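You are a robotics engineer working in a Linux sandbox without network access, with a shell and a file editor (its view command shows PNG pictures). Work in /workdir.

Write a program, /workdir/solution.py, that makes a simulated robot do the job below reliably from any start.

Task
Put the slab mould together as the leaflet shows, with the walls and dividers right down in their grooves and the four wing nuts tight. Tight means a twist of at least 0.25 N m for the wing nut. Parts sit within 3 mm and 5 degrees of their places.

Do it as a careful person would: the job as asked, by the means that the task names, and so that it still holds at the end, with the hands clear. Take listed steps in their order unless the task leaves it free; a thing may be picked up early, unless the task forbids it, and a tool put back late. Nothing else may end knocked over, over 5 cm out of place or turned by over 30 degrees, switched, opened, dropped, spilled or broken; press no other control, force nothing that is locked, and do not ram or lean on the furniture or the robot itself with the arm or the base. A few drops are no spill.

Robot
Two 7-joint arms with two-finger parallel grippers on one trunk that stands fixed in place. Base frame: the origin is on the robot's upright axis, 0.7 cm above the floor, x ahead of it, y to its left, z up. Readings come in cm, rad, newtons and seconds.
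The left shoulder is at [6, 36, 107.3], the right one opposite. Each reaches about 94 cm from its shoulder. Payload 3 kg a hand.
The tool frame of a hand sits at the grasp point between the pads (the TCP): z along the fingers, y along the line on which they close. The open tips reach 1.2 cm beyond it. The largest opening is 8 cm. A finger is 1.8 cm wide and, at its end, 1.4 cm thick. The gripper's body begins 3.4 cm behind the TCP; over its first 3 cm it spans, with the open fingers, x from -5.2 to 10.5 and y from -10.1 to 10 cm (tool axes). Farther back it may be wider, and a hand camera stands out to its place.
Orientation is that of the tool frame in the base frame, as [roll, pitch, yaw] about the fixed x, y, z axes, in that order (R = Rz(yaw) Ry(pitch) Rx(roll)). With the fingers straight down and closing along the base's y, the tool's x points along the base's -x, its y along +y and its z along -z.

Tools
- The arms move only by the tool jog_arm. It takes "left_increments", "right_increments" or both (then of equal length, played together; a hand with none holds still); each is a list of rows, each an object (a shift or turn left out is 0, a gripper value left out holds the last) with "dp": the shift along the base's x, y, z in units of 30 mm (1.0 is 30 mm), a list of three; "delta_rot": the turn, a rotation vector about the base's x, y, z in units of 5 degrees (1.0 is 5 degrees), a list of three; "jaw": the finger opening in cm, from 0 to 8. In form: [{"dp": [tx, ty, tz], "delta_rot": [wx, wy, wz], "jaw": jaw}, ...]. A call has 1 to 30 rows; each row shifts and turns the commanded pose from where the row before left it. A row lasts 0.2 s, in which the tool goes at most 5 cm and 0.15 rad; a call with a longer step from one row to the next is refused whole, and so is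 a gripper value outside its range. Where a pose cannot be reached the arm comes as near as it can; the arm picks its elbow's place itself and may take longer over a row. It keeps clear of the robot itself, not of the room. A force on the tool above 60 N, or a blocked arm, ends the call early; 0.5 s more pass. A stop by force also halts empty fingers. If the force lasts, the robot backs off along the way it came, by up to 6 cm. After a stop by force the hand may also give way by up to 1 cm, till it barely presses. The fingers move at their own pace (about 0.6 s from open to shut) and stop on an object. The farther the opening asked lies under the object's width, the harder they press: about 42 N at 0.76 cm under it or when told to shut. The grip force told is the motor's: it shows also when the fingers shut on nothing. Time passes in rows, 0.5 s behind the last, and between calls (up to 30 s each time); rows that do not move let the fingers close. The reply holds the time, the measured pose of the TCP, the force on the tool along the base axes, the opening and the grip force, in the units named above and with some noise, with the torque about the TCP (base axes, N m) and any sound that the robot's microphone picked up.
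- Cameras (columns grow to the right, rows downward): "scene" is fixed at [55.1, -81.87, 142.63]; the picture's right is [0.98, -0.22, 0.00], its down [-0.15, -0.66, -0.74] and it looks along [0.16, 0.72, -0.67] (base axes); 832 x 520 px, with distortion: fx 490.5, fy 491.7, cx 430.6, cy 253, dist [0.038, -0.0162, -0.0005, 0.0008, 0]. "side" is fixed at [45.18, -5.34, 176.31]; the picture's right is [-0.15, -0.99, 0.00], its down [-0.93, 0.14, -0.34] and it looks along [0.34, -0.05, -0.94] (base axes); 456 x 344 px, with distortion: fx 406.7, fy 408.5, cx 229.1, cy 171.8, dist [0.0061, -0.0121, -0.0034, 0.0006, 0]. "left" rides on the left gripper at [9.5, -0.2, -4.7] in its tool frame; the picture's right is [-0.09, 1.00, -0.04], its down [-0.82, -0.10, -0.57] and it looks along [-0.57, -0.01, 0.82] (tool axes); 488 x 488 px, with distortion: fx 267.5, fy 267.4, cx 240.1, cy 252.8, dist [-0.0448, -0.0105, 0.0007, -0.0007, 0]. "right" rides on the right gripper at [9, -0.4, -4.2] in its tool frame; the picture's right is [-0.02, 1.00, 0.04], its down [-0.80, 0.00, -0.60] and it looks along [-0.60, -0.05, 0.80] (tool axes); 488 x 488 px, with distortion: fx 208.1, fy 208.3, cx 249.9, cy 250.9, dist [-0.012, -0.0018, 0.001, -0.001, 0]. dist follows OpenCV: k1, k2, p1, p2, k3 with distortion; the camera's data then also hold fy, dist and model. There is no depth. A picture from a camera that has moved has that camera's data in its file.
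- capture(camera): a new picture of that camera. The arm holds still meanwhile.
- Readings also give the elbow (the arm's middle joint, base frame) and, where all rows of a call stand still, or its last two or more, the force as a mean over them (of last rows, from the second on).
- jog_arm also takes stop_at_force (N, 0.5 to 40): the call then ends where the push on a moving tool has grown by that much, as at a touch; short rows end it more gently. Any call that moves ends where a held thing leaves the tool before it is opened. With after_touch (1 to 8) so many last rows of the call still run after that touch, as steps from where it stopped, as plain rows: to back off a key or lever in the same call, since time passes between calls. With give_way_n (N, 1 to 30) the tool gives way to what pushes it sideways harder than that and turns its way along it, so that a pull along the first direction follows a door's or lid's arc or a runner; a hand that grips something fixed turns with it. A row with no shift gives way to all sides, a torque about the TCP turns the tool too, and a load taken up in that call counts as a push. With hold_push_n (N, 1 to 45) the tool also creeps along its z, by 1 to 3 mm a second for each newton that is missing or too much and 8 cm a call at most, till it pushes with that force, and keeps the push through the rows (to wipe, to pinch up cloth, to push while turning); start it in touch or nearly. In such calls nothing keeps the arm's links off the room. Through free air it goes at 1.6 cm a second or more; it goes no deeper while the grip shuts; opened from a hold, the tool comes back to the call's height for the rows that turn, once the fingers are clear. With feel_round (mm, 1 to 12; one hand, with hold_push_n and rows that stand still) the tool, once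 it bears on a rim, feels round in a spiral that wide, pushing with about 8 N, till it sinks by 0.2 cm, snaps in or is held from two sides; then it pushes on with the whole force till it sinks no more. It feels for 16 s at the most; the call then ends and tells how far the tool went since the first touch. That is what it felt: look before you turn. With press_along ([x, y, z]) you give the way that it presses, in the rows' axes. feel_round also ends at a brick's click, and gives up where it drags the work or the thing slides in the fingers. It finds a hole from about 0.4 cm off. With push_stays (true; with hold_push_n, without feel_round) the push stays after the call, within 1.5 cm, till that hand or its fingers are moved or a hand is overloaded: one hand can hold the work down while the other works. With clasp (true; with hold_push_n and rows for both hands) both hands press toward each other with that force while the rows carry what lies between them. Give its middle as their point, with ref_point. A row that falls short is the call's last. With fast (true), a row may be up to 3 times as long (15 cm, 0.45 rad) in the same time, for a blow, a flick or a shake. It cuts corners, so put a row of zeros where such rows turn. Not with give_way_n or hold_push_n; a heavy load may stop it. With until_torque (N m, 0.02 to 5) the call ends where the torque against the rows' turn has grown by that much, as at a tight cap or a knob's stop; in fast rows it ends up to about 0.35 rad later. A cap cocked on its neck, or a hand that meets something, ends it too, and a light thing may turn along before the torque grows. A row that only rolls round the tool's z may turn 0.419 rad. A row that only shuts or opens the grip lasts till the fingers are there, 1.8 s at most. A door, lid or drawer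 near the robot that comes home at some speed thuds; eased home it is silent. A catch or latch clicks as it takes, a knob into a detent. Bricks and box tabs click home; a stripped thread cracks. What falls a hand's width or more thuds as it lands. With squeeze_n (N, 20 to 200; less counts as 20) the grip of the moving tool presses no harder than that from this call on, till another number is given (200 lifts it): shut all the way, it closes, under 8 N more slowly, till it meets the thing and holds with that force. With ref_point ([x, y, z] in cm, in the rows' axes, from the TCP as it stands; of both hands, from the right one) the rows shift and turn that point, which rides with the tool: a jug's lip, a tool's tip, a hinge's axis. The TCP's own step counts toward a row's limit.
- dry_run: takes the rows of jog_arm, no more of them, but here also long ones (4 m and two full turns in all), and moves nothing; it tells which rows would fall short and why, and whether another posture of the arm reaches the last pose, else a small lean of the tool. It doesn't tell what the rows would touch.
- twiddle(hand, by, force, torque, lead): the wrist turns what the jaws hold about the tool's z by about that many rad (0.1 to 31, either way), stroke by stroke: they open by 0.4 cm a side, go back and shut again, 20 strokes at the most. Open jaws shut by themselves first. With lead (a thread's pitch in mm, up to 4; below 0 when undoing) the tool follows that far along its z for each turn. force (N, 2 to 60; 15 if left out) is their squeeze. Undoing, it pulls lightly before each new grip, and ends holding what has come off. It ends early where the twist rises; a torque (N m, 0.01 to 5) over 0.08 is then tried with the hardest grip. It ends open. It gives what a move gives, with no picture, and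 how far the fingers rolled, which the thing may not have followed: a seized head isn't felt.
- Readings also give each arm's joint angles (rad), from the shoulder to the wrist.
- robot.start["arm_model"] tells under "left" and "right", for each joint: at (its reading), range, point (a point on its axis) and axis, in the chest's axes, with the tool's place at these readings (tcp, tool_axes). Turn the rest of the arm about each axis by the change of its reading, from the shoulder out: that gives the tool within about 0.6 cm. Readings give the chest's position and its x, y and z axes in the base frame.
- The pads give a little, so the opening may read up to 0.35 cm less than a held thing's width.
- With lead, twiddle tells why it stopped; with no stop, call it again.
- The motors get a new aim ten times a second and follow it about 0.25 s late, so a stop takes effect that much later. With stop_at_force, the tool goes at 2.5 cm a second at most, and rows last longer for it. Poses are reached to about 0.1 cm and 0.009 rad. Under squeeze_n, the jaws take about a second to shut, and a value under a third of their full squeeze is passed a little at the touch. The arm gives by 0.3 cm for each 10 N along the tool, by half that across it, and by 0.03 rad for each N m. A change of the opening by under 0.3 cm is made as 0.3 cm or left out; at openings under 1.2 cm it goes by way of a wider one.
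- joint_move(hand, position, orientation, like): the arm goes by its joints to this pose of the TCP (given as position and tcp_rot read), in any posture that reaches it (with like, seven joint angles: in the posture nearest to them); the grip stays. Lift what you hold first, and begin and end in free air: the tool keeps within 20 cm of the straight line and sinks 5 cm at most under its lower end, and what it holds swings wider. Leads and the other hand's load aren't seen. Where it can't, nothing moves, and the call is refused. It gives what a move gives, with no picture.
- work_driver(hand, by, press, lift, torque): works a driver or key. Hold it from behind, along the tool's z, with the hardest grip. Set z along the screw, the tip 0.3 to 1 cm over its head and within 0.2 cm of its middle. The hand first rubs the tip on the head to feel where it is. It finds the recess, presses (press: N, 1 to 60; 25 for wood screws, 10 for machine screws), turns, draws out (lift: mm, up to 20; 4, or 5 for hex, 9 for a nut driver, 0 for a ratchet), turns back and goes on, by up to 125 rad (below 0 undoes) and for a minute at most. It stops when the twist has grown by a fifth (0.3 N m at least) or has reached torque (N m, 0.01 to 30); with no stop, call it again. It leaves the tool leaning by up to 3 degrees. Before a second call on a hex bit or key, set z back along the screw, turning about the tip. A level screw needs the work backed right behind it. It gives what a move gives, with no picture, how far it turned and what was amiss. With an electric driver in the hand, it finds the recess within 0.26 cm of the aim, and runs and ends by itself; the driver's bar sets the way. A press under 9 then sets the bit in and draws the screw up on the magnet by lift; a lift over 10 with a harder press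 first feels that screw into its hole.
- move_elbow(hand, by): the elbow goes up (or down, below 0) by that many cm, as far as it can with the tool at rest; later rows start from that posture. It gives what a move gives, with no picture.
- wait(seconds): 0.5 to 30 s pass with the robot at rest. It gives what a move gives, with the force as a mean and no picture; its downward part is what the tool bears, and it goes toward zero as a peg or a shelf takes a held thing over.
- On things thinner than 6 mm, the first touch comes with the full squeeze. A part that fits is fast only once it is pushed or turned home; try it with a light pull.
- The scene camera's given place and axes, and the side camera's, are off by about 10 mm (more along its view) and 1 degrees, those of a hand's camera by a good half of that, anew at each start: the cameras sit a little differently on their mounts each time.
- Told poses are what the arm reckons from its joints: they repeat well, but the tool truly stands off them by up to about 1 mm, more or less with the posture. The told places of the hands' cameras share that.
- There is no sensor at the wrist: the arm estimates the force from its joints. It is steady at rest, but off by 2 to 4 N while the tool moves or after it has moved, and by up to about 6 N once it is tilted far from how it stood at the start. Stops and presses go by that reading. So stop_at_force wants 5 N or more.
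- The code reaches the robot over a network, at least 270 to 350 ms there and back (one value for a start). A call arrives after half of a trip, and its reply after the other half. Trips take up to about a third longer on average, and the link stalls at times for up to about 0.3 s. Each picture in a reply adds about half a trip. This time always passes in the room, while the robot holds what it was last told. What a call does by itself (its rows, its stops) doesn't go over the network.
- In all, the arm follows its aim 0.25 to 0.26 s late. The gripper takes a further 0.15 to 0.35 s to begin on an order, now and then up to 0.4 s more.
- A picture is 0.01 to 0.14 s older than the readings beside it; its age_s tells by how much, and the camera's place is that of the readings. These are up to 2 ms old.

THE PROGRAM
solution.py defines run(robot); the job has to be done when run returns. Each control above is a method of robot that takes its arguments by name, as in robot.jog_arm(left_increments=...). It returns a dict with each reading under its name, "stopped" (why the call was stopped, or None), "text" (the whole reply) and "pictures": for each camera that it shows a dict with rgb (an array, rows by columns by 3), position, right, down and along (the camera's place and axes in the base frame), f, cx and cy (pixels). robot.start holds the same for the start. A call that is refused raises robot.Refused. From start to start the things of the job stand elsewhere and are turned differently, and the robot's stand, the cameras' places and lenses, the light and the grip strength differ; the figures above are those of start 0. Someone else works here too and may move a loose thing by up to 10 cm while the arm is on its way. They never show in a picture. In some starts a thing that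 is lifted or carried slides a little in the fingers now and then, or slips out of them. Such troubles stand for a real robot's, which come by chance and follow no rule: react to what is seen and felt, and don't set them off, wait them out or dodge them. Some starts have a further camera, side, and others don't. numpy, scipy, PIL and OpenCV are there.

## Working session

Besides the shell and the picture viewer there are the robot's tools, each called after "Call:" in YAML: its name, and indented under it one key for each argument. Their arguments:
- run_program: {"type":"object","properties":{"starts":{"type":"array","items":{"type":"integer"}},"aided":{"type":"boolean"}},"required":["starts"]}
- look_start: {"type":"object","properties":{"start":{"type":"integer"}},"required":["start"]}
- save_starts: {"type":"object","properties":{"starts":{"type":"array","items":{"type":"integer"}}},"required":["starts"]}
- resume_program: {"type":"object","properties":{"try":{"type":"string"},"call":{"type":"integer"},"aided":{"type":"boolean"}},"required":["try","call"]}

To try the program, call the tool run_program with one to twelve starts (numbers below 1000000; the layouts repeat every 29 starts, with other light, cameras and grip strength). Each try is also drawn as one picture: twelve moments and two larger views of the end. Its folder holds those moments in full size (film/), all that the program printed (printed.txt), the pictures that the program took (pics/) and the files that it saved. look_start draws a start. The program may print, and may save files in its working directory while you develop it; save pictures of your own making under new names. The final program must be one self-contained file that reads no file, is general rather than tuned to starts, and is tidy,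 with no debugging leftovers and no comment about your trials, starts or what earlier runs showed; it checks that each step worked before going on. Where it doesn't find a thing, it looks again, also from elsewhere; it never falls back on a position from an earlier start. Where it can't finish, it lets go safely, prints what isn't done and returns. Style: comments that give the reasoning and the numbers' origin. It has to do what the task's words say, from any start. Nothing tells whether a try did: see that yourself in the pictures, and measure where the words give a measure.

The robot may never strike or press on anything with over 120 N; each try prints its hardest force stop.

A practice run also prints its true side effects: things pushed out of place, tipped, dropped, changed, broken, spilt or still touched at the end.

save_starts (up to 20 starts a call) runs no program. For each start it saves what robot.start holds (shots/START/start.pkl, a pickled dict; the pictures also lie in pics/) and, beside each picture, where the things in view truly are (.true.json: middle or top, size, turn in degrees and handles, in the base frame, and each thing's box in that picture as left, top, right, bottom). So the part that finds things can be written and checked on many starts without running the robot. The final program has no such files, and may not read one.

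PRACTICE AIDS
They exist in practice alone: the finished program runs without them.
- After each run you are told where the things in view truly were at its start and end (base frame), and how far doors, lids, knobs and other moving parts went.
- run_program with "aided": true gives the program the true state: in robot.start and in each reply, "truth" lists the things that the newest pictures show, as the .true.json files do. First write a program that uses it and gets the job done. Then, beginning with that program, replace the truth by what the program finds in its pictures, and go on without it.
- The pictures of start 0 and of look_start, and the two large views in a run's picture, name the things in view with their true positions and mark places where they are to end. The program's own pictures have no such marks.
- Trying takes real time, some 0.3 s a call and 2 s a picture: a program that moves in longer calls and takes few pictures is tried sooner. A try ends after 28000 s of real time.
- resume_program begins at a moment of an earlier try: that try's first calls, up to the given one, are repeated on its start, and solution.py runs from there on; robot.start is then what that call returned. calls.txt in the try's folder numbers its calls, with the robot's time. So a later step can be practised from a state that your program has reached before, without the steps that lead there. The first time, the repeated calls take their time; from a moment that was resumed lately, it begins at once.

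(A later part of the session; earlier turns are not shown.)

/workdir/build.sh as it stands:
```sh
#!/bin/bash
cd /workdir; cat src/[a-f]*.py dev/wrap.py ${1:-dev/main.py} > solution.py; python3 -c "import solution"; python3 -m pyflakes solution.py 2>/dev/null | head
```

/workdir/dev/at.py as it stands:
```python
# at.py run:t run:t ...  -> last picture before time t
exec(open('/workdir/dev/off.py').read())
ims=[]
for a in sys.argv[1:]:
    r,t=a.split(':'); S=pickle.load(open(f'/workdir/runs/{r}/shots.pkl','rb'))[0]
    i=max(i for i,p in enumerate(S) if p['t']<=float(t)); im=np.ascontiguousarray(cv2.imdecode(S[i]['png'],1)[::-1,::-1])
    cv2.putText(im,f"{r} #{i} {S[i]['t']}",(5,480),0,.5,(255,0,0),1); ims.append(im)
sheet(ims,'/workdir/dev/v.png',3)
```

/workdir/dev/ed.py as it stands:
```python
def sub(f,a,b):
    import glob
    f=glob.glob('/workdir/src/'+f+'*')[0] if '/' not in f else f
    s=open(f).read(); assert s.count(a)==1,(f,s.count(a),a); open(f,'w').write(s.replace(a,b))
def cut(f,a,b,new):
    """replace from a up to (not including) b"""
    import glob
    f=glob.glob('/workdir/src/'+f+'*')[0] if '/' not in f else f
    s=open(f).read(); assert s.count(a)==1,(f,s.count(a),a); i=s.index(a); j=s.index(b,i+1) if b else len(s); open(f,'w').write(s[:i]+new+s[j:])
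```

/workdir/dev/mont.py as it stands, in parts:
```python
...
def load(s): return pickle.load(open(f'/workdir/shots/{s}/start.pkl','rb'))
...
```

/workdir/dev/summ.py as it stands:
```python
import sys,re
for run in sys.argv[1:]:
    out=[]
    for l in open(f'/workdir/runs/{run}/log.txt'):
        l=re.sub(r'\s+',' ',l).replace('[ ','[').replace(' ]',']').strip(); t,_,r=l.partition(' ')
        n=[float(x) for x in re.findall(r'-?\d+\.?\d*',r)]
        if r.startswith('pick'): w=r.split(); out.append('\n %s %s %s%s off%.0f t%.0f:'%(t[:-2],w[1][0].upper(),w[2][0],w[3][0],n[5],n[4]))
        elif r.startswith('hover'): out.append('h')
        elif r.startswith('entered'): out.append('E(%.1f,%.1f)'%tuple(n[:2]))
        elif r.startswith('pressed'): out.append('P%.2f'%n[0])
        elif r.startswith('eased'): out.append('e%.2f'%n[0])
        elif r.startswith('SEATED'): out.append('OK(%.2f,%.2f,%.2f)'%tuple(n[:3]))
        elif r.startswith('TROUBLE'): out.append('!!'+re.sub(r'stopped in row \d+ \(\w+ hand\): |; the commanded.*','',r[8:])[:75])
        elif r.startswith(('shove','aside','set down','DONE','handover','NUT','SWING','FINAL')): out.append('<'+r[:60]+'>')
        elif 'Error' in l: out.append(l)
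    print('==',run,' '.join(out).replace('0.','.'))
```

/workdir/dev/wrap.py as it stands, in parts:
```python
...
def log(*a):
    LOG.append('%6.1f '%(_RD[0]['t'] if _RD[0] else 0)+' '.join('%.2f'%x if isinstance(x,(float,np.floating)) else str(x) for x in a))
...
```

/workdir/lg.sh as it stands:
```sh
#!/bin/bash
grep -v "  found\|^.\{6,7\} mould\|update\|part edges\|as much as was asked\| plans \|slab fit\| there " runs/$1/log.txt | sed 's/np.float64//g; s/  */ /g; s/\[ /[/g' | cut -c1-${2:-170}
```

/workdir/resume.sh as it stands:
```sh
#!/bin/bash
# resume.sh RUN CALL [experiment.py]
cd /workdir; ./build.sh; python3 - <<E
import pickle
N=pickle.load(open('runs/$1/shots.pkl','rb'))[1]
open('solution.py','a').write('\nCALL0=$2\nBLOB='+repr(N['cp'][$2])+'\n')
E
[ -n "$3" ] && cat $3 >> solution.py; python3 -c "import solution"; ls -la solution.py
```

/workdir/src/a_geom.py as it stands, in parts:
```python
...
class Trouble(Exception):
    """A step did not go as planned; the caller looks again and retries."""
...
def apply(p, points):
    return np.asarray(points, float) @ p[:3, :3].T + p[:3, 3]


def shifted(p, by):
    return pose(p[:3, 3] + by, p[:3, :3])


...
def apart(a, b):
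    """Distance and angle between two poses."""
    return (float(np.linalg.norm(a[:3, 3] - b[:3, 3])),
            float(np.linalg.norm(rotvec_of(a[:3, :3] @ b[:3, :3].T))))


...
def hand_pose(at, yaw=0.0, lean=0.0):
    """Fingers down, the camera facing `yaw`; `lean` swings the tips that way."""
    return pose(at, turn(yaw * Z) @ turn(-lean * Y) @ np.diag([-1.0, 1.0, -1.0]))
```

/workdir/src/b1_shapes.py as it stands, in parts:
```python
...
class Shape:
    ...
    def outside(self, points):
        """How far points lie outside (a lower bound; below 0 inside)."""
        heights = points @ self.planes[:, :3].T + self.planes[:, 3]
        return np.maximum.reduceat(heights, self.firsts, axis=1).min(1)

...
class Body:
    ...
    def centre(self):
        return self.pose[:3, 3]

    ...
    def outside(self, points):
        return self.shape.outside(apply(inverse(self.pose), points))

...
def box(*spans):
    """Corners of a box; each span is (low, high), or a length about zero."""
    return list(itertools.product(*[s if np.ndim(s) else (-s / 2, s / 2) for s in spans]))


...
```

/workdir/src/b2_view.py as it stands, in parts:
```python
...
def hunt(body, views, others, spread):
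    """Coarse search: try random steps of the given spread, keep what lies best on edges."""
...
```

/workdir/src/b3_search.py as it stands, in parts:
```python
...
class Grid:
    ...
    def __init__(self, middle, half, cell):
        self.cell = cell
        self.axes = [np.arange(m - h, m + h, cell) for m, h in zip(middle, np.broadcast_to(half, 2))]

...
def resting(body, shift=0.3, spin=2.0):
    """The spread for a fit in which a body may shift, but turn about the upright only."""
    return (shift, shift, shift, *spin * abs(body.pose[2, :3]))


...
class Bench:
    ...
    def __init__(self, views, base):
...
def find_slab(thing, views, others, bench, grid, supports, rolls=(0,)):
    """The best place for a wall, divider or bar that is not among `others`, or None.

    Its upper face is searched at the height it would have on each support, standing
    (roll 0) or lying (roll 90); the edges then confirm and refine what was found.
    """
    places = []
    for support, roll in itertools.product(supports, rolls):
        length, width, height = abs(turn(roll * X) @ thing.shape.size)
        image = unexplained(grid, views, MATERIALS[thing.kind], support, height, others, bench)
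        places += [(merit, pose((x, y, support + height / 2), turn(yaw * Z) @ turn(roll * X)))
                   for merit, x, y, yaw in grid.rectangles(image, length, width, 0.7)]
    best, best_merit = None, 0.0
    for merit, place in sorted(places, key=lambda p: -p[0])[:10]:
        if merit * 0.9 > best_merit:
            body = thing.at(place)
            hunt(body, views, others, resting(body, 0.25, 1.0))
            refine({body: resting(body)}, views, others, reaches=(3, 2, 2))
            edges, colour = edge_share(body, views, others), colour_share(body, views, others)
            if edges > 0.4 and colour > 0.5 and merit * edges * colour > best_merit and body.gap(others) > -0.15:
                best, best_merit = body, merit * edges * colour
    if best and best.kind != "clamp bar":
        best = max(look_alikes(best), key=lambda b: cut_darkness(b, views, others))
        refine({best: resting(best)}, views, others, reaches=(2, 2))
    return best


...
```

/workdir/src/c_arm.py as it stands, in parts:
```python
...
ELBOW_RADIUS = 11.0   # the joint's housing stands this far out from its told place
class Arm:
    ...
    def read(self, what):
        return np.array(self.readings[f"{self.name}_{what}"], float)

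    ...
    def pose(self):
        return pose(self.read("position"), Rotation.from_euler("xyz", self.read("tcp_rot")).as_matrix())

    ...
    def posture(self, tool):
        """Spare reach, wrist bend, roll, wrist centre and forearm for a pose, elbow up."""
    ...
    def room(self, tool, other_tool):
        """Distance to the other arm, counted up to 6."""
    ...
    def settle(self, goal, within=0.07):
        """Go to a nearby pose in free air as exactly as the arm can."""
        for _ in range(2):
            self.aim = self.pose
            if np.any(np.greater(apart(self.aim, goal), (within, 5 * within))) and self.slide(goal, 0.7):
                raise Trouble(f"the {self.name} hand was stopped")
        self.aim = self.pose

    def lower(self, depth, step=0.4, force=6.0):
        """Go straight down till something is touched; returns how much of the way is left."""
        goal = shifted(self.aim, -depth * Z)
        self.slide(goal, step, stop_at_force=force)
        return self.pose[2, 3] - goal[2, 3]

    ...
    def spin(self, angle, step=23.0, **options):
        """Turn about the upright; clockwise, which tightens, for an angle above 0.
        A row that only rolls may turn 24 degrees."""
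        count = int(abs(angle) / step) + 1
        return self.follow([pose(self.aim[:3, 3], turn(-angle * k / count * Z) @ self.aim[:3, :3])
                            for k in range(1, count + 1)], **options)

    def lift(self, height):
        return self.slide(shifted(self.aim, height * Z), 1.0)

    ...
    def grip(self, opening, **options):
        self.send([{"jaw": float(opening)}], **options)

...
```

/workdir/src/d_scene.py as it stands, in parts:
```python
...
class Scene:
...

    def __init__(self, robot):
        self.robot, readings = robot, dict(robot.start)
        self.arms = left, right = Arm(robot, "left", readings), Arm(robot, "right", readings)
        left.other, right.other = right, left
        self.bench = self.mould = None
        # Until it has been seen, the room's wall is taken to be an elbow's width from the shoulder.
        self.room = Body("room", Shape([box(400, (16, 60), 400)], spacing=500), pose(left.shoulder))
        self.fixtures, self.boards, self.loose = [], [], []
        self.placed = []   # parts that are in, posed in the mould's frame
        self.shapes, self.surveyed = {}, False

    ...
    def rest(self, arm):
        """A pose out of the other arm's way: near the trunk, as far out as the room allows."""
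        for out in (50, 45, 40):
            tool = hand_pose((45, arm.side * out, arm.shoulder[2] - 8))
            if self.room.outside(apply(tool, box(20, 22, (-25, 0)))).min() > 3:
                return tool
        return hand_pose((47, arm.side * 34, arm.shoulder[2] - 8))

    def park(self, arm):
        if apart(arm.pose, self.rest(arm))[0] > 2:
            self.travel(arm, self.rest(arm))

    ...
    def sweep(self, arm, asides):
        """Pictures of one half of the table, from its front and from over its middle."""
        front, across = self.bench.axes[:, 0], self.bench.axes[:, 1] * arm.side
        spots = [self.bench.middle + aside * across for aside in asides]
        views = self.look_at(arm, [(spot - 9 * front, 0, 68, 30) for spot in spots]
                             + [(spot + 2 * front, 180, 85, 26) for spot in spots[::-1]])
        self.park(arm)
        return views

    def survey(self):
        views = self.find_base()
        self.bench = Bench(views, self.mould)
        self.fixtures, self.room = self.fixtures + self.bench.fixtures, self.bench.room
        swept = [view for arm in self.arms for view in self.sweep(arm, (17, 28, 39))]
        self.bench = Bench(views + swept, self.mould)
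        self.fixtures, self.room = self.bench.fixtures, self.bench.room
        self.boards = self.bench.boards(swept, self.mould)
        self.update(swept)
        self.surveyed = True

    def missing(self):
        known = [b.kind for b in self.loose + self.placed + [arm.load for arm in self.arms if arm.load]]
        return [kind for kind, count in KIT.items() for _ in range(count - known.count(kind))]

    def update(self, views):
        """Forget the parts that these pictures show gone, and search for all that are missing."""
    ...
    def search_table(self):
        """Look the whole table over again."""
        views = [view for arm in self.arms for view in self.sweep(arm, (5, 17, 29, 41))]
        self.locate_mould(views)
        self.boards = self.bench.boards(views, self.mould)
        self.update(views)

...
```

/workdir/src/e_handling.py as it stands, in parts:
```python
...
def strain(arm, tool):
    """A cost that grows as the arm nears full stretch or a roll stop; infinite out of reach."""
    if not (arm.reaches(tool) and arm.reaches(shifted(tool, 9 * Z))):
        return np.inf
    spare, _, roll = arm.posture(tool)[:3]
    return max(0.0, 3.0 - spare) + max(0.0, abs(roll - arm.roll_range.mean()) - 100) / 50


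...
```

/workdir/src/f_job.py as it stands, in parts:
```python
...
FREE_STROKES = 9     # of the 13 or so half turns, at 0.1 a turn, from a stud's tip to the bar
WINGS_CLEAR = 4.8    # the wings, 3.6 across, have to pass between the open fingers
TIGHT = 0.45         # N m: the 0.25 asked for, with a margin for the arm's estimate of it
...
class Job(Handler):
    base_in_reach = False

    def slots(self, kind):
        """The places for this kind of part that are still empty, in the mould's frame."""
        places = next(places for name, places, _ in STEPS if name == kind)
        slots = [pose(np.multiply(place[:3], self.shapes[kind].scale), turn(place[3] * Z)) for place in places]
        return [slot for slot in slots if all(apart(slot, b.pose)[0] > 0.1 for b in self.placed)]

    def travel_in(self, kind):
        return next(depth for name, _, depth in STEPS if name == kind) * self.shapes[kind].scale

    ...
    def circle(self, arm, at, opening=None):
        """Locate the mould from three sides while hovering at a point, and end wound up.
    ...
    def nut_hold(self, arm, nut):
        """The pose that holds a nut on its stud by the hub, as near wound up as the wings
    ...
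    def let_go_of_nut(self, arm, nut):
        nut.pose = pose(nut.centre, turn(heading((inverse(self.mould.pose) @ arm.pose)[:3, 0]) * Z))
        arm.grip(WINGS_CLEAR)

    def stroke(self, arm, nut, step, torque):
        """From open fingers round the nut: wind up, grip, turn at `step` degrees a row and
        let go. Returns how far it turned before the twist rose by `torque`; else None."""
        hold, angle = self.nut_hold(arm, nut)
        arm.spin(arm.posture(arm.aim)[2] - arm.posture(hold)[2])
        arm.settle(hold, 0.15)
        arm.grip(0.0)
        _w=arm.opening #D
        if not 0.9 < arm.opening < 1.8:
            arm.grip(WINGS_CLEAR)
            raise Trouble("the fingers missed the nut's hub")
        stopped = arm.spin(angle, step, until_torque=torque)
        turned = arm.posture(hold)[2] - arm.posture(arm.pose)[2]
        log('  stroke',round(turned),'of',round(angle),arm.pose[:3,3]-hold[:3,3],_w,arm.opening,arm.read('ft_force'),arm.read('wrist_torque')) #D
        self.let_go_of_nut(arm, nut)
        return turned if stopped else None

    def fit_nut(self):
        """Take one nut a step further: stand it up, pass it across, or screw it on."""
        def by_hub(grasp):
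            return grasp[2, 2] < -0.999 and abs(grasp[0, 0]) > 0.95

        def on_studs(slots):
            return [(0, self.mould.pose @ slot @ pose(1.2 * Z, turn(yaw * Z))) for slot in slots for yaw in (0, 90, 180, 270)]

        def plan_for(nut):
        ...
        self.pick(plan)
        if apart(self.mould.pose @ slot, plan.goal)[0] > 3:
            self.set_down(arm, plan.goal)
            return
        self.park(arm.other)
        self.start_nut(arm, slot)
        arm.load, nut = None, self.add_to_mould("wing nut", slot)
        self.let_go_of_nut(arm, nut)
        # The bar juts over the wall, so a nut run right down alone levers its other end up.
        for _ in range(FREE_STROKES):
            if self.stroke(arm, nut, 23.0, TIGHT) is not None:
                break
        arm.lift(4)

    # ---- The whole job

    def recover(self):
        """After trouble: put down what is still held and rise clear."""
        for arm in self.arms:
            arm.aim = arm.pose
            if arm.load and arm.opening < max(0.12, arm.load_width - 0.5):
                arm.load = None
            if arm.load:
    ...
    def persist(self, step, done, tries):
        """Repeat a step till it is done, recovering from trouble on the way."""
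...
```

```bash
cd /workdir && python3 - <<'EOF'
exec(open('dev/ed.py').read())
sub('b3','''            hunt(body, views, others, resting(body, 0.25, 1.0))
''','''            hunt(body, views, others, (1.0, *resting(body, 0.25, 1.0)[1:]))
''')
sub('b3','if edges > 0.4 and colour > 0.5 and merit','if edges * colour > 0.35 and colour > 0.5 and merit')
sub('d_','box(400, (16, 60), 400)','box(400, (ELBOW_RADIUS + 2, 60), 400)')
cut('d_','        for out in (50, 45, 40):','    def park','''        for out in (50, 45, 40, 34, 30):
            tool = hand_pose((45 if out > 35 else 47, arm.side * out, arm.shoulder[2] - 8))
            if self.room.outside(apply(tool, box(20, 22, (-25, 0)))).min() > 3:
                break
        return tool

''')
sub('d_','(spot - 9 * front, 0, 68, 30)','(spot - 12 * front, 0, 72, 31)')
sub('d_','''        self.update(swept)
        self.surveyed = True''','''        self.update(swept)
        if self.missing():
            self.search_table()
        self.surveyed = True''')
cut('f_','        # The bar juts over the wall, so a nut run','    # ---- The whole job','''        self.unchecked.append(nut)
        # A bar juts over the walls, so a nut that is run right down levers the bar's other end
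        # up. The first nut stays a little high; the second is run down and eased off again.
        if any(abs(free[0, 3] - slot[0, 3]) < 1 for free in self.slots("wing nut")):
            self.screw(arm, nut, [FAST] * FREE_STROKES)
        else:
            self.screw(arm, nut, [FAST] * FREE_STROKES + [SLOW] * 8, ease=90)

    def tighten(self):
        """Tighten the nut whose turn it is. If it still turned far, parts may have
        settled under it, so all the nuts are tried once more."""
        nut = self.unchecked[0]
        arm = min(self.arms, key=lambda a: strain(a, self.nut_hold(a, nut)[0]) + 0.01 * apart(a.pose, self.mould.pose)[0])
        self.park(arm.other)
        self.circle(arm, self.nut_hold(arm, nut)[0][:3, 3] + 4 * Z, WINGS_CLEAR)
        hold = self.nut_hold(arm, nut)[0]
        arm.spin(arm.posture(arm.aim)[2] - arm.posture(hold)[2])
        arm.settle(shifted(hold, 4 * Z))
        if arm.lower(4) > 0.3:
            raise Trouble("the fingers met something above a nut")
        turned, tight = self.screw(arm, nut, [SLOW / 2] + [SLOW] * 11)
        log('NUT',nut.centre[:2].round(),arm.name,round(turned),tight) #D
        if not tight:
            raise Trouble("a nut turns without getting tight")
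        self.unchecked.remove(nut)
        if turned > 45:   # the pads alone slip by up to 25 degrees before they meet the wings
            self.unchecked += [b for b in self.placed if b.kind == "wing nut" and b not in self.unchecked]

''')
cut('f_','    def stroke(','    def fit_nut(','''    def screw(self, arm, nut, speeds, ease=0):
        """From open fingers round the nut, turn it by half turns, one for each of the speeds,
        till it is tight; then undo it by `ease`. Returns the turn and whether it got tight."""
        turned, tight = 0.0, False
        for speed in speeds:
            hold, angle = self.nut_hold(arm, nut)
            arm.spin(arm.posture(arm.aim)[2] - arm.posture(hold)[2])
            arm.settle(hold, 0.15)
            arm.grip(0.0)
            _w=arm.opening #D
            if not 0.9 < arm.opening < 1.8:
                arm.grip(WINGS_CLEAR)
                raise Trouble("the fingers missed the nut's hub")
            tight = bool(arm.spin(angle, speed, until_torque=TIGHT))
            turned += arm.posture(hold)[2] - arm.posture(arm.pose)[2]
            log('  stroke',round(turned),'of',round(angle),arm.pose[:3,3]-hold[:3,3],_w,arm.opening,arm.read('ft_force'),arm.read('wrist_torque')) #D
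            if tight and ease:
                arm.spin(-min(ease, arm.roll_range[1] - 10 - arm.posture(arm.aim)[2]), SLOW)
            self.let_go_of_nut(arm, nut)
            if tight:
                break
        arm.lift(4)
        return turned, tight

''')
sub('f_','WINGS_CLEAR = 4.8','FAST, SLOW = 23, 8   # degrees a row, on a free thread and toward the end\nWINGS_CLEAR = 4.8')
sub('f_','''    base_in_reach = False

''','''    def __init__(self, robot):
        super().__init__(robot)
        self.base_in_reach = False
        self.unchecked = []   # nuts on their studs that are not known to be tight

''')
s=open('src/f_job.py').read()+'        self.persist(self.tighten, lambda: not self.unchecked, 20)\n'
open('src/f_job.py','w').write(s)
EOF
python3 - <<'EOF'
import pickle,numpy as np
s=pickle.load(open('/workdir/shots/0/start.pkl','rb'))
for h in ('left','right'): print(np.degrees(s['arm_model'][h]['range']).round())
EOF
./resume.sh 014_start1 371
```

```text
[[-164.  164.]
 [ -99.   99.]
 [-164.  164.]
 [   6.  174.]
 [-164.  164.]
 [ -33.  179.]
 [-209.  119.]]
[[-164.  164.]
 [ -99.   99.]
 [-164.  164.]
 [   6.  174.]
 [-164.  164.]
 [ -33.  179.]
 [-209.  119.]]
-rw-r--r-- 1 agent agent 289252 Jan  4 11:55 solution.py
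```

```bash
cd /workdir && sed -i 's/ease=90/ease=110/' src/f_job.py && ./resume.sh 014_start1 371
```

```text
-rw-r--r-- 1 agent agent 289253 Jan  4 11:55 solution.py
```

Call:
resume_program:
  try: "014_start1"
  call: 371

```text
start 1: the program ran to its end; ended at 2052 s after 535 calls; force stops 0; side effects: none; picture: runs/021_start1/film.png
truly, at the start (base frame, cm): slab mould base middle [73.9, -12.9, 79.2], turned 0.0 degrees; long mould wall middle [76.7, 29.0, 78.1], turned 173.0 degrees; short mould wall middle [81.1, 18.5, 78.1], turned 173.0 degrees; long white divider middle [70.3, -29.8, 77.8], turned 179.0 degrees; short blue divider middle [68.6, -38.6, 77.8], turned -173.0 degrees; clamp bar middle [70.0, -45.4, 76.1], turned 179.0 degrees; long mould wall middle [76.2, 24.3, 78.1], turned 173.0 degrees; short mould wall middle [80.6, 13.8, 78.1], turned -7.0 degrees; long white divider middle [68.1, -33.9, 77.8], turned 164.0 degrees; short blue divider middle [70.1, -41.7, 77.8], turned 179.0 degrees; clamp bar middle [70.0, -49.6, 76.1], turned 179.0 degrees; wing nut middle [68.8, 19.1, 76.5], turned 9.0 degrees; wing nut middle [68.7, 13.6, 76.5], turned 156.0 degrees; wing nut middle [62.1, 19.1, 76.2], turned -25.0 degrees; wing nut middle [62.4, 14.9, 76.5], turned -179.0 degrees; wall board middle [75.8, 21.5, 75.8], turned -97.0 degrees
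truly, at the end (base frame, cm): slab mould base middle [65.1, -1.8, 79.2], turned -4.0 degrees; long mould wall middle [65.6, 5.9, 79.0], turned 176.0 degrees; short mould wall middle [75.6, -2.6, 79.0], turned 85.0 degrees; long white divider middle [64.9, -4.2, 79.2], turned 176.0 degrees; short blue divider middle [68.4, -2.0, 79.2], turned -94.0 degrees; clamp bar middle [54.5, -1.0, 82.2], turned -94.0 degrees; long mould wall middle [64.5, -9.6, 79.0], turned -4.0 degrees; long white divider middle [65.2, 0.6, 79.2], turned 176.0 degrees; clamp bar middle [75.6, -2.6, 82.2], turned -94.0 degrees; wing nut middle [74.9, -12.2, 83.8], turned -118.0 degrees; wing nut middle [55.2, 8.6, 83.8], turned 126.0 degrees; wing nut middle [76.3, 7.1, 83.8], turned -16.0 degrees; divider board middle [70.1, -39.1, 75.8], turned -91.0 degrees; wall board middle [75.8, 21.6, 75.8], turned -97.0 degrees
```

```bash
cd /workdir; ./lg.sh 021_start1 150 | grep -v "stroke.* of 1[78][0-9] .*-\?0\.[01][0-9]\? \?\]$" | cut -c1-150 | head -120
```

```text
 0.0 CHECKPOINT 371 fit_nut cpu 0
 0.0 elbow left 0.77 0.26 2
 896.9 nut fit 0.30 (array([0.12, 0.14, -0.07]), array([0., 0., 1.]))
 896.9 pick left wing nut [69. 19.2 76.8] y11 tilt0 off [0. 0. 0.41] open 2.81 cost 1.71
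 908.0 left 0.02 grip 1.22 span 1.41 dz 0.09 [1.3 -1.9 2.9]
 921.5 stud [-0.01 0. -0.01] 0.57
 927.4 on stud -0.25 [-0.4 -0.6 0.3]
 930.4 turned -0.34 [-7.6 3.8 4.2] [0.08 0.09 0.04] 1.22
 932.4 pulled 0.13 [-2.8 -1.4 -5.1] 1.22
1019.5 CHECKPOINT 440 fit_nut cpu 4
1033.8 free spots 805 60 [(array([65.76, 22.33, 75.55]), 330), (array([67.26, 20.83, 75.55]), 30)]
1047.2 nut fit 0.46 (array([0.17, 0.17, -0.16]), array([-0.41, 0.91, 0. ]))
1047.2 aside wing nut to [67.26 20.83 76.75] [-0.2 0.46 0.87] [67.8 21.1 77.4] y-150 tilt30
1047.2 pick left wing nut [62.3 19. 77. ] y-113 tilt30 off [-0.34 0.76 0.3 ] open 4.64 cost 9.33
1061.2 left -0.02 grip 3.20 span 3.24 dz -0.01 [-0.6 1. 0.7]
1069.8 set down [67.8 21.1 77. ] y-150 tilt30 left -0.39 [1.1 -0.3 -0.5]
1074.1 CHECKPOINT 466 fit_nut cpu 7
1074.1 elbow left 0.80 0.40 1
1093.4 nut fit 0.34 (array([0.3 , 0.15, -0.18]), array([0., 0., 1.]))
1093.4 pick left wing nut [68. 21.2 76.8] y-75 tilt0 off [0. 0. 0.41] open 2.81 cost 1.71
1101.6 left 0.04 grip 1.26 span 1.41 dz 0.06 [0.1 -0.3 1.4]
1112.1 stud [-0.01 0.09 -0.03] 0.66
1118.0 on stud -0.14 [0.4 0.4 0.7]
1121.0 turned -0.46 [-4.9 -1.1 6.5] [0.26 0.07 0.11] 1.26
1123.0 pulled 0.11 [2. -1.4 -7.6] 1.26
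1151.5 stroke 541 of 179 [-0.07 -0.03 -0.07] 1.26 1.26 [-1.5 1.6 0.5] [0.01 0.27 0. ]
1250.4 STOP left stopped in row 19 (left hand): the torque grew by the amount asked; the commanded pose is now the measured one [0.7 1.5 -0.4] 
1257.3 CHECKPOINT 548 fit_nut cpu 9
1267.7 free spots 822 60 [(array([64.26, 20.83, 75.55]), 0), (array([64.26, 22.33, 75.55]), 90)]
1281.4 nut fit 0.34 (array([0.04, 0.12, -0.01]), array([0., 0., 1.]))
1281.4 aside wing nut to [64.26 20.83 76.54] [0. 0. 1.] [64.3 20.8 76.9] y-90 tilt0
1281.4 pick left wing nut [62.5 15.1 76.8] y-87 tilt0 off [0. 0. 0.41] open 4.78 cost 1.71
1292.5 left -0.05 grip 3.28 span 3.38 dz 0.03 [-0.6 -0.7 0.7]
1299.1 set down [64.3 20.8 76.8] y-90 tilt0 left -0.08 [0.2 -0.4 0.4]
1303.3 CHECKPOINT 572 fit_nut cpu 11
1318.1 nut fit 0.35 (array([0.14, 0.04, -0.14]), array([-0., 0., 1.]))
1318.1 pick left wing nut [64.4 20.9 76.8] y-0 tilt0 off [0. 0. 0.41] open 2.81 cost 1.71
1328.4 left 0.02 grip 1.26 span 1.41 dz 0.03 [0.4 -0.3 0.7]
1340.4 stud [-0.08 0.17 0. ] 0.69
1346.4 on stud -0.33 [0.7 -0.3 0.1]
1349.5 turned -0.43 [-4.9 2.7 5.3] [0.17 0.13 0.01] 1.26
1351.5 pulled 0.03 [-0.4 -0.2 -6.3] 1.26
1400.0 stroke 900 of 179 [-0.07 -0.04 -0.01] 1.26 1.26 [-0.7 -2. 0.7] [-0.03 -0.01 0. ]
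1440.5 CHECKPOINT 633 fit_nut cpu 13
1453.9 free spots 849 60 [(array([70.26, 20.83, 75.55]), 180), (array([65.76, 20.83, 75.55]), 0)]
1467.5 nut fit 0.36 (array([0.06, 0.12, -0.09]), array([0., 0., 1.]))
1467.5 aside wing nut to [65.76 20.83 76.54] [0. 0. 1.] [65.8 20.8 76.9] y-75 tilt0
1467.5 pick left wing nut [68.9 13.7 76.8] y-99 tilt0 off [0. 0. 0.41] open 4.76 cost 4.01
1476.8 left 0.02 grip 3.20 span 3.36 dz -0.01 [0.5 -0.7 -0.1]
1483.4 set down [65.8 20.8 76.8] y-75 tilt0 left -0.16 [-0.3 -0.6 -0.2]
1487.6 CHECKPOINT 655 fit_nut cpu 15
1502.0 nut fit 0.34 (array([0.19, -0.02, -0.11]), array([0., -0., 1.]))
1502.0 pick left wing nut [66. 20.8 76.8] y1 tilt0 off [0. 0. 0.41] open 2.81 cost 21.71
1512.4 left -0.03 grip 1.26 span 1.41 dz 0.03 [-1.4 0.3 1.3]
1521.3 set down [54.9 1.4 84.2] y-90 tilt0 left -0.09 [0.9 -1.3 1.9]
1525.5 CHECKPOINT 671 fit_nut cpu 16
1530.4 elbow right 0.75 0.42 1
1542.7 elbow right 0.86 0.22 2
1550.6 nut fit 0.42 (array([0.07, 0.2 , 0.16]), array([0., 0., 1.]))
1550.6 pick right wing nut [54.9 1.7 84.3] y89 tilt0 off [0. 0. 0.41] open 2.81 cost 1.71
1558.7 left -0.06 grip 1.22 span 1.41 dz 0.03 [-0.1 -0.2 1.8]
1569.0 stud [-0.01 -0.03 -0.04] 0.81
1574.5 on stud 0.01 [-1.3 -0.6 1.4]
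1577.5 turned -0.22 [-4.2 -0.3 6.7] [-0.07 -0.02 0.03] 1.22
1579.6 pulled 0.01 [-1.7 0.8 -5.3] 1.22
1708.3 STOP right stopped in row 20 (right hand): the torque grew by the amount asked; the commanded pose is now the measured one [-0.1 -0.2 2.5] 
1715.3 CHECKPOINT 753 tighten cpu 18
1747.4 stroke 199 of 199 [-0.01 -0.02 -0.02] 1.22 1.22 [0.5 -0.3 1.8] [-0.1 -0.04 0. ]
1784.5 stroke 739 of 180 [-0.07 0.02 -0.06] 1.26 1.30 [1.3 0.6 0.8] [-0.08 -0.03 0.34]
1793.3 STOP right stopped in row 5 (right hand): the torque grew by the amount asked; the commanded pose is now the measured one [-0.6 -1.5 0.8] 
1796.6 NUT [-11. -10.] right 771 True
1796.6 CHECKPOINT 785 tighten cpu 19
1819.8 STOP right stopped in row 16 (right hand): the torque grew by the amount asked; the commanded pose is now the measured one [0.2 -2. 1.9] 
1819.8 stroke 56 of 168 [0.01 0.04 -0.02] 1.26 1.26 [0.2 -2. 1.9] [0.1 -0.19 0.07]
1823.2 NUT [-11. 10.] right 56 True
1823.2 CHECKPOINT 799 tighten cpu 19
1895.1 STOP left stopped in row 10 (left hand): the torque grew by the amount asked; the commanded pose is now the measured one [-1.1 0.2 0.3] 
1895.1 stroke 602 of 180 [-0.01 -0.03 -0.05] 1.22 1.26 [-1.1 0.2 0.3] [-0.01 0.06 0.22]
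1898.5 NUT [11. 10.] left 602 True
1898.5 CHECKPOINT 827 tighten cpu 20
1931.6 STOP right stopped in row 21 (right hand): the torque grew by the amount asked; the commanded pose is now the measured one [1.7 -0.6 0.4] 
1931.6 stroke 76 of 140 [0.05 -0.03 -0.04] 1.26 1.26 [1.7 -0.6 0.4] [-0.19 -0.04 -0.15]
1935.1 NUT [11. -10.] right 76 True
1935.1 CHECKPOINT 843 tighten cpu 21
1954.9 STOP right stopped in row 3 (right hand): the torque grew by the amount asked; the commanded pose is now the measured one [1.3 -1.2 0.8] 
1954.9 stroke 1 of 142 [0.02 -0.04 0.02] 1.30 1.26 [1.3 -1.2 0.8] [0.05 -0.05 0.05]
1958.2 NUT [-11. -10.] right 1 True
1958.2 CHECKPOINT 858 tighten cpu 22
1979.9 STOP right stopped in row 3 (right hand): the torque grew by the amount asked; the commanded pose is now the measured one [-0.3 0.2 0.2] 
1979.9 stroke 4 of 108 [-0.02 -0.03 -0.01] 1.26 1.26 [-0.3 0.2 0.2] [-0.07 -0.13 -0.15]
1983.2 NUT [-11. 10.] right 4 True
1983.2 CHECKPOINT 873 tighten cpu 23
2011.8 STOP left stopped in row 3 (left hand): the torque grew by the amount asked; the commanded pose is now the measured one [0.1 -2.2 0.5] 
2011.8 stroke 1 of 114 [0. -0.01 -0.01] 1.30 1.30 [0.1 -2.2 0.5] [0.01 -0.32 0.62]
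2015.2 NUT [11. 10.] left 1 True
2015.2 CHECKPOINT 889 tighten cpu 24
2042.9 STOP right stopped in row 3 (right hand): the torque grew by the amount asked; the commanded pose is now the measured one [0.3 -1.4 0.9] 
2042.9 stroke 2 of 64 [-0.02 -0.04 0.05] 1.26 1.26 [0.3 -1.4 0.9] [-0.25 -0.24 -0.01]
2046.2 NUT [11. -10.] right 2 True
2046.2 DONE
```

View /workdir/runs/021_start1/film.png

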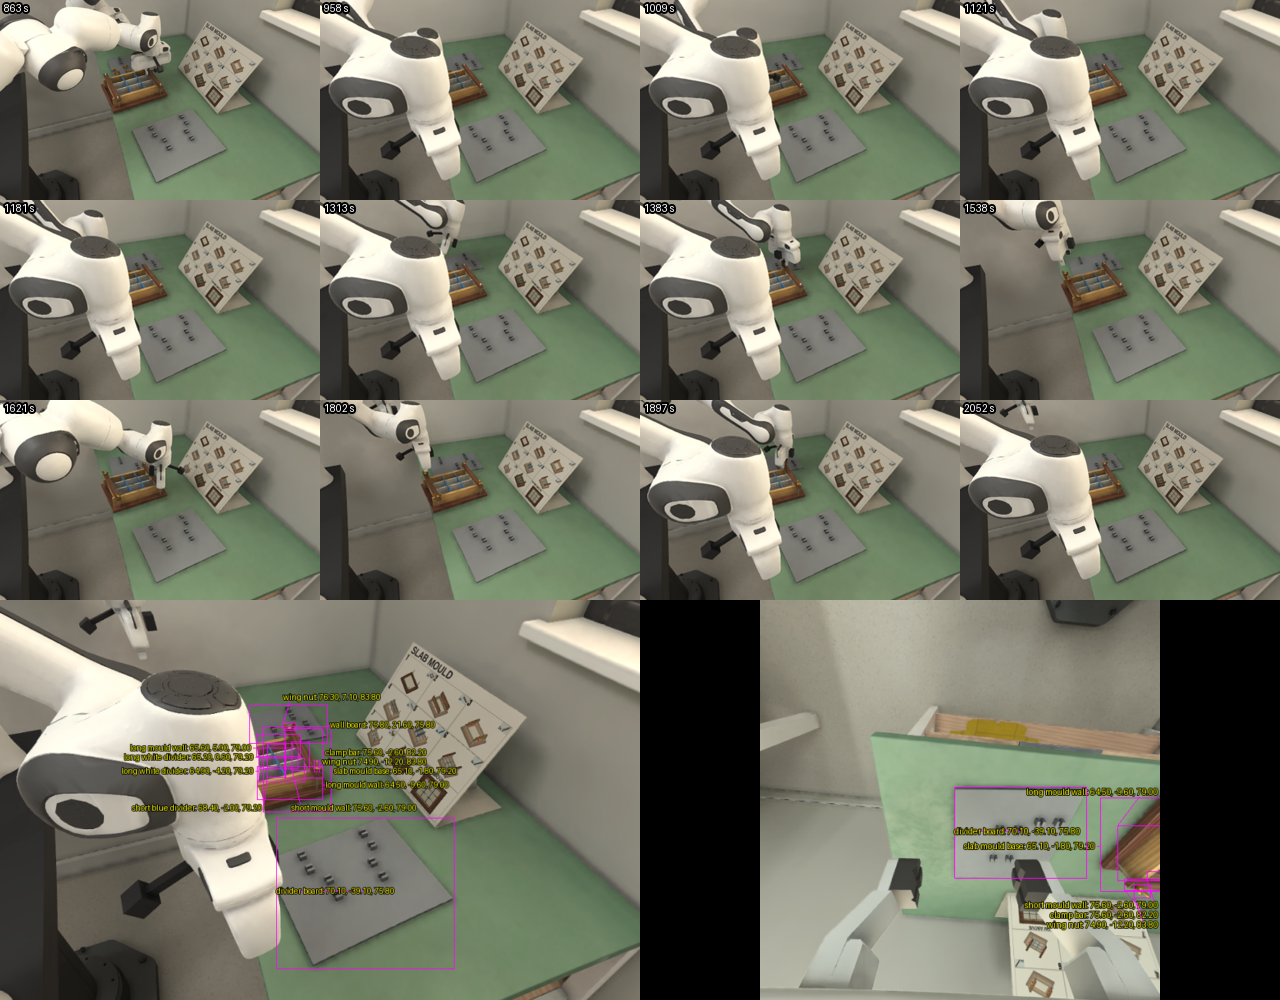

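```bash
cd /workdir && grep -l "left the tool\|slipped" runs/*/log.txt; for r in $(grep -l "left the tool\|slipped" runs/*/log.txt); do echo == $r; grep -B3 -A3 -m2 "STOP.*left the tool" $r | sed 's/  */ /g' | cut -c1-230; done
```

```text
runs/014_start11/log.txt
runs/014_start15/log.txt
runs/014_start2/log.txt
== runs/014_start11/log.txt
 602.2 there 1.00 opening 2.55
 607.1 left 0.01 grip 1.13 span 1.13 dz -0.02 [-1.1 -1.2 0.9]
 607.1 vantage [ 67.6 -27.1 97. ] y90 tilt44 0.05
 613.0 STOP left stopped in row 4 (left hand): the held thing left the tool; the commanded pose is now the measured one [-1.7 -1. 0.8] 
 613.0 TROUBLE the left hand did not arrive: stopped in row 4 (left hand): the held thing left the tool; the commanded pose is now the measured one
 613.0 CHECKPOINT 243 ('short wall',) cpu 37
 694.7 mould [-0.07 -0.04 -0.11] 0.68
== runs/014_start15/log.txt
 554.8 there 1.00 opening 1.78
 559.7 left 0.04 grip 0.40 span 0.40 dz 0.01 [0.6 1.5 2.3]
 559.7 vantage [53.5 23.5 96.2] y-60 tilt44 0.04
 564.2 STOP right stopped in row 4 (right hand): the held thing left the tool; the commanded pose is now the measured one [ 0.4 0.4 -1.2] 
 564.2 TROUBLE the right hand did not arrive: stopped in row 4 (right hand): the held thing left the tool; the commanded pose is now the measured one
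 564.2 CHECKPOINT 235 ('white divider',) cpu 45
 645.0 mould [-0.03 -0.08 0.04] 0.72
--
 809.0 there 1.00 opening 1.82
 813.6 left 0.00 grip 0.36 span 0.40 dz -0.07 [0.1 1.3 2.3]
 813.6 vantage [65.6 29.5 96.3] y-90 tilt44 0.04
 820.1 STOP right stopped in row 14 (right hand): the held thing left the tool; the commanded pose is now the measured one [0.1 0.5 0.2] ['heard: thud']
 820.1 TROUBLE the right hand did not arrive: stopped in row 14 (right hand): the held thing left the tool; the commanded pose is now the measured one
 820.1 CHECKPOINT 339 ('blue divider',) cpu 79
 909.3 mould [-0.08 0.04 -0.09] 0.72
== runs/014_start2/log.txt
 424.7 there 1.00 opening 2.52
 429.6 left 0.00 grip 1.15 span 1.16 dz 0.03 [ 2.6 -0.8 1.6]
 429.6 vantage [ 67.1 -31.4 97.2] y90 tilt44 0.04
 436.1 STOP left stopped in row 6 (left hand): the held thing left the tool; the commanded pose is now the measured one [1.6 1.2 2.2] 
 436.1 TROUBLE the left hand did not arrive: stopped in row 6 (left hand): the held thing left the tool; the commanded pose is now the measured one
 436.1 CHECKPOINT 176 ('short wall',) cpu 34
 522.8 mould [-0.06 -0.04 0.03] 0.79
--
1812.7 stroke 6 [79.7 3.2 86.6] y-105 tilt1 86.56 0.00 0.00 [-1.8 3.2 6.3] -0.02 [-0.28 0.02 -0.02]
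1822.2 stroke 7 [79.7 3.3 86.5] y-105 tilt0 86.52 0.00 0.00 [-2.1 1.4 5.1] 0.05 [ 0.03 -0.02 0.05]
1831.6 stroke 8 [79.7 3.3 86.5] y-105 tilt0 86.53 0.00 0.00 [0.2 0.8 5.7] 0.11 [ 0.15 0.13 -0.13]
1840.1 STOP left stopped in row 3 (left hand): the held thing left the tool; the commanded pose is now the measured one [ 0.4 -1.2 4.7] 
1840.1 stroke 9 [79.6 3.2 86.3] y16 tilt1 86.33 0.26 0.00 [ 0.4 -1.2 4.7] -0.15 [ 0.16 -0.05 0.09]
1841.4 rest [ 0.14 -0.04 0.1 ]
1844.7 CHECKPOINT 777 fit_nut cpu 134
```

```bash
cd /workdir && python3 dev/summ.py 014_start11 014_start15 014_start2 | cut -c1-150 | grep -v " [LR] wn"; python3 dev/at.py 014_start11:625 014_start15:615 014_start15:870 014_start2:452 014_start15:880 014_start2:460
```

```text
== 014_start11 !!the left hand did not arrive: the arm was blocked (forearm on something out !!the left hand did not arrive: the arm was blocked (fore
 404 L lw off0 t0: h h E(.5,.7) P-.05 OK(.04,.03,-.03) 
 470 L lw off0 t0: h h E(.4,.6) P-.08 OK(.02,.07,-.04) 
 535 L sw off0 t0: h h E(.8,.9) P.09 OK(-.02,.03,.01) 
 595 L sw off0 t0: !!the left hand did not arrive: the held thing left the tool 
 712 L sw off0 t0: h h E(.6,.6) P.11 OK(-.00,.02,-.01) 
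 786 R wd off0 t0: h h E(.8,.6) P.02 OK(.10,-.04,.02) 
 857 R wd off5 t0: h h E(.7,.7) P.05 OK(.05,-.00,.02) 
 922 R bd off0 t0: h h E(.8,.8) P.02 OK(-.00,.03,.10) 
 983 R bd off0 t0: h h E(.7,.7) P.07 OK(.01,-.02,.14) 
 1053 R cb off4 t0: h h E(.7,.7) P.05 OK(-.07,.08,-.02) 
 1117 R cb off0 t0: h h E(.8,.9) P-.02 OK(.05,.01,-.01) 
== 014_start15 
 224 L lw off0 t0: h h E(.5,.5) P-.03 OK(-.05,.01,-.02) 
 292 L lw off0 t0: h h E(.7,.5) P-.11 OK(.02,.07,-.03) 
 359 L sw off0 t0: h h E(.7,.8) P.09 OK(.05,.06,-.04) 
 423 L sw off0 t0: h h E(.6,.8) P.18 OK(-.08,.08,.03) 
 483 R wd off0 t0: h h E(.8,.7) P.01 OK(-.05,-.01,.06) 
 546 R wd off0 t0: !!the right hand did not arrive: the held thing left the tool 
 664 R wd off0 t0: h h E(.8,.7) P.06 OK(-.00,.00,.04) 
 733 R bd off0 t0: h h E(.8,.7) P.03 OK(.01,.03,-.05) 
 801 R bd off0 t0: !!the right hand did not arrive: the held thing left the tool 
 929 R bd off0 t0: h h E(.7,.6) P.09 OK(-.03,.00,.07) 
 992 R cb off2 t0: h h E(.7,.9) P-.07 OK(-.01,.03,.02) 
 1050 R cb off-1 t10: h h E(.7,.6) P.09 OK(.01,.06,.08) 
== 014_start2 
 222 L lw off0 t0: h h E(.7,.6) P-.07 OK(.02,.04,-.05) 
 290 L lw off1 t0: h h E(.5,.7) P-.08 OK(.05,-.00,-.04) 
 355 L sw off1 t0: h h E(.9,.7) P-.03 OK(-.05,.09,.00) 
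 416 L sw off0 t10: !!the left hand did not arrive: the held thing left the tool 
 541 L sw off0 t10: h h E(.7,.5) P.11 OK(.12,-.05,-.04) 
 621 R wd off-3 t0: h h E(.8,.8) P.07 OK(.03,-.02,-.02) 
 692 R wd off4 t0: h h E(.7,.7) P.07 OK(.05,-.00,-.01) 
 759 R bd off0 t0: h h E(.7,.7) P.06 OK(.00,.01,.05) 
 819 R bd off0 t0: h h E(.9,.8) P.08 OK(.04,-.02,.04) 
 884 R cb off1 t0: h h E(.8,.7) P.05 OK(.05,-.05,.04) 
 941 R cb off0 t0: h h E(.7,.7) P.04 OK(-.02,.01,.02) 
```

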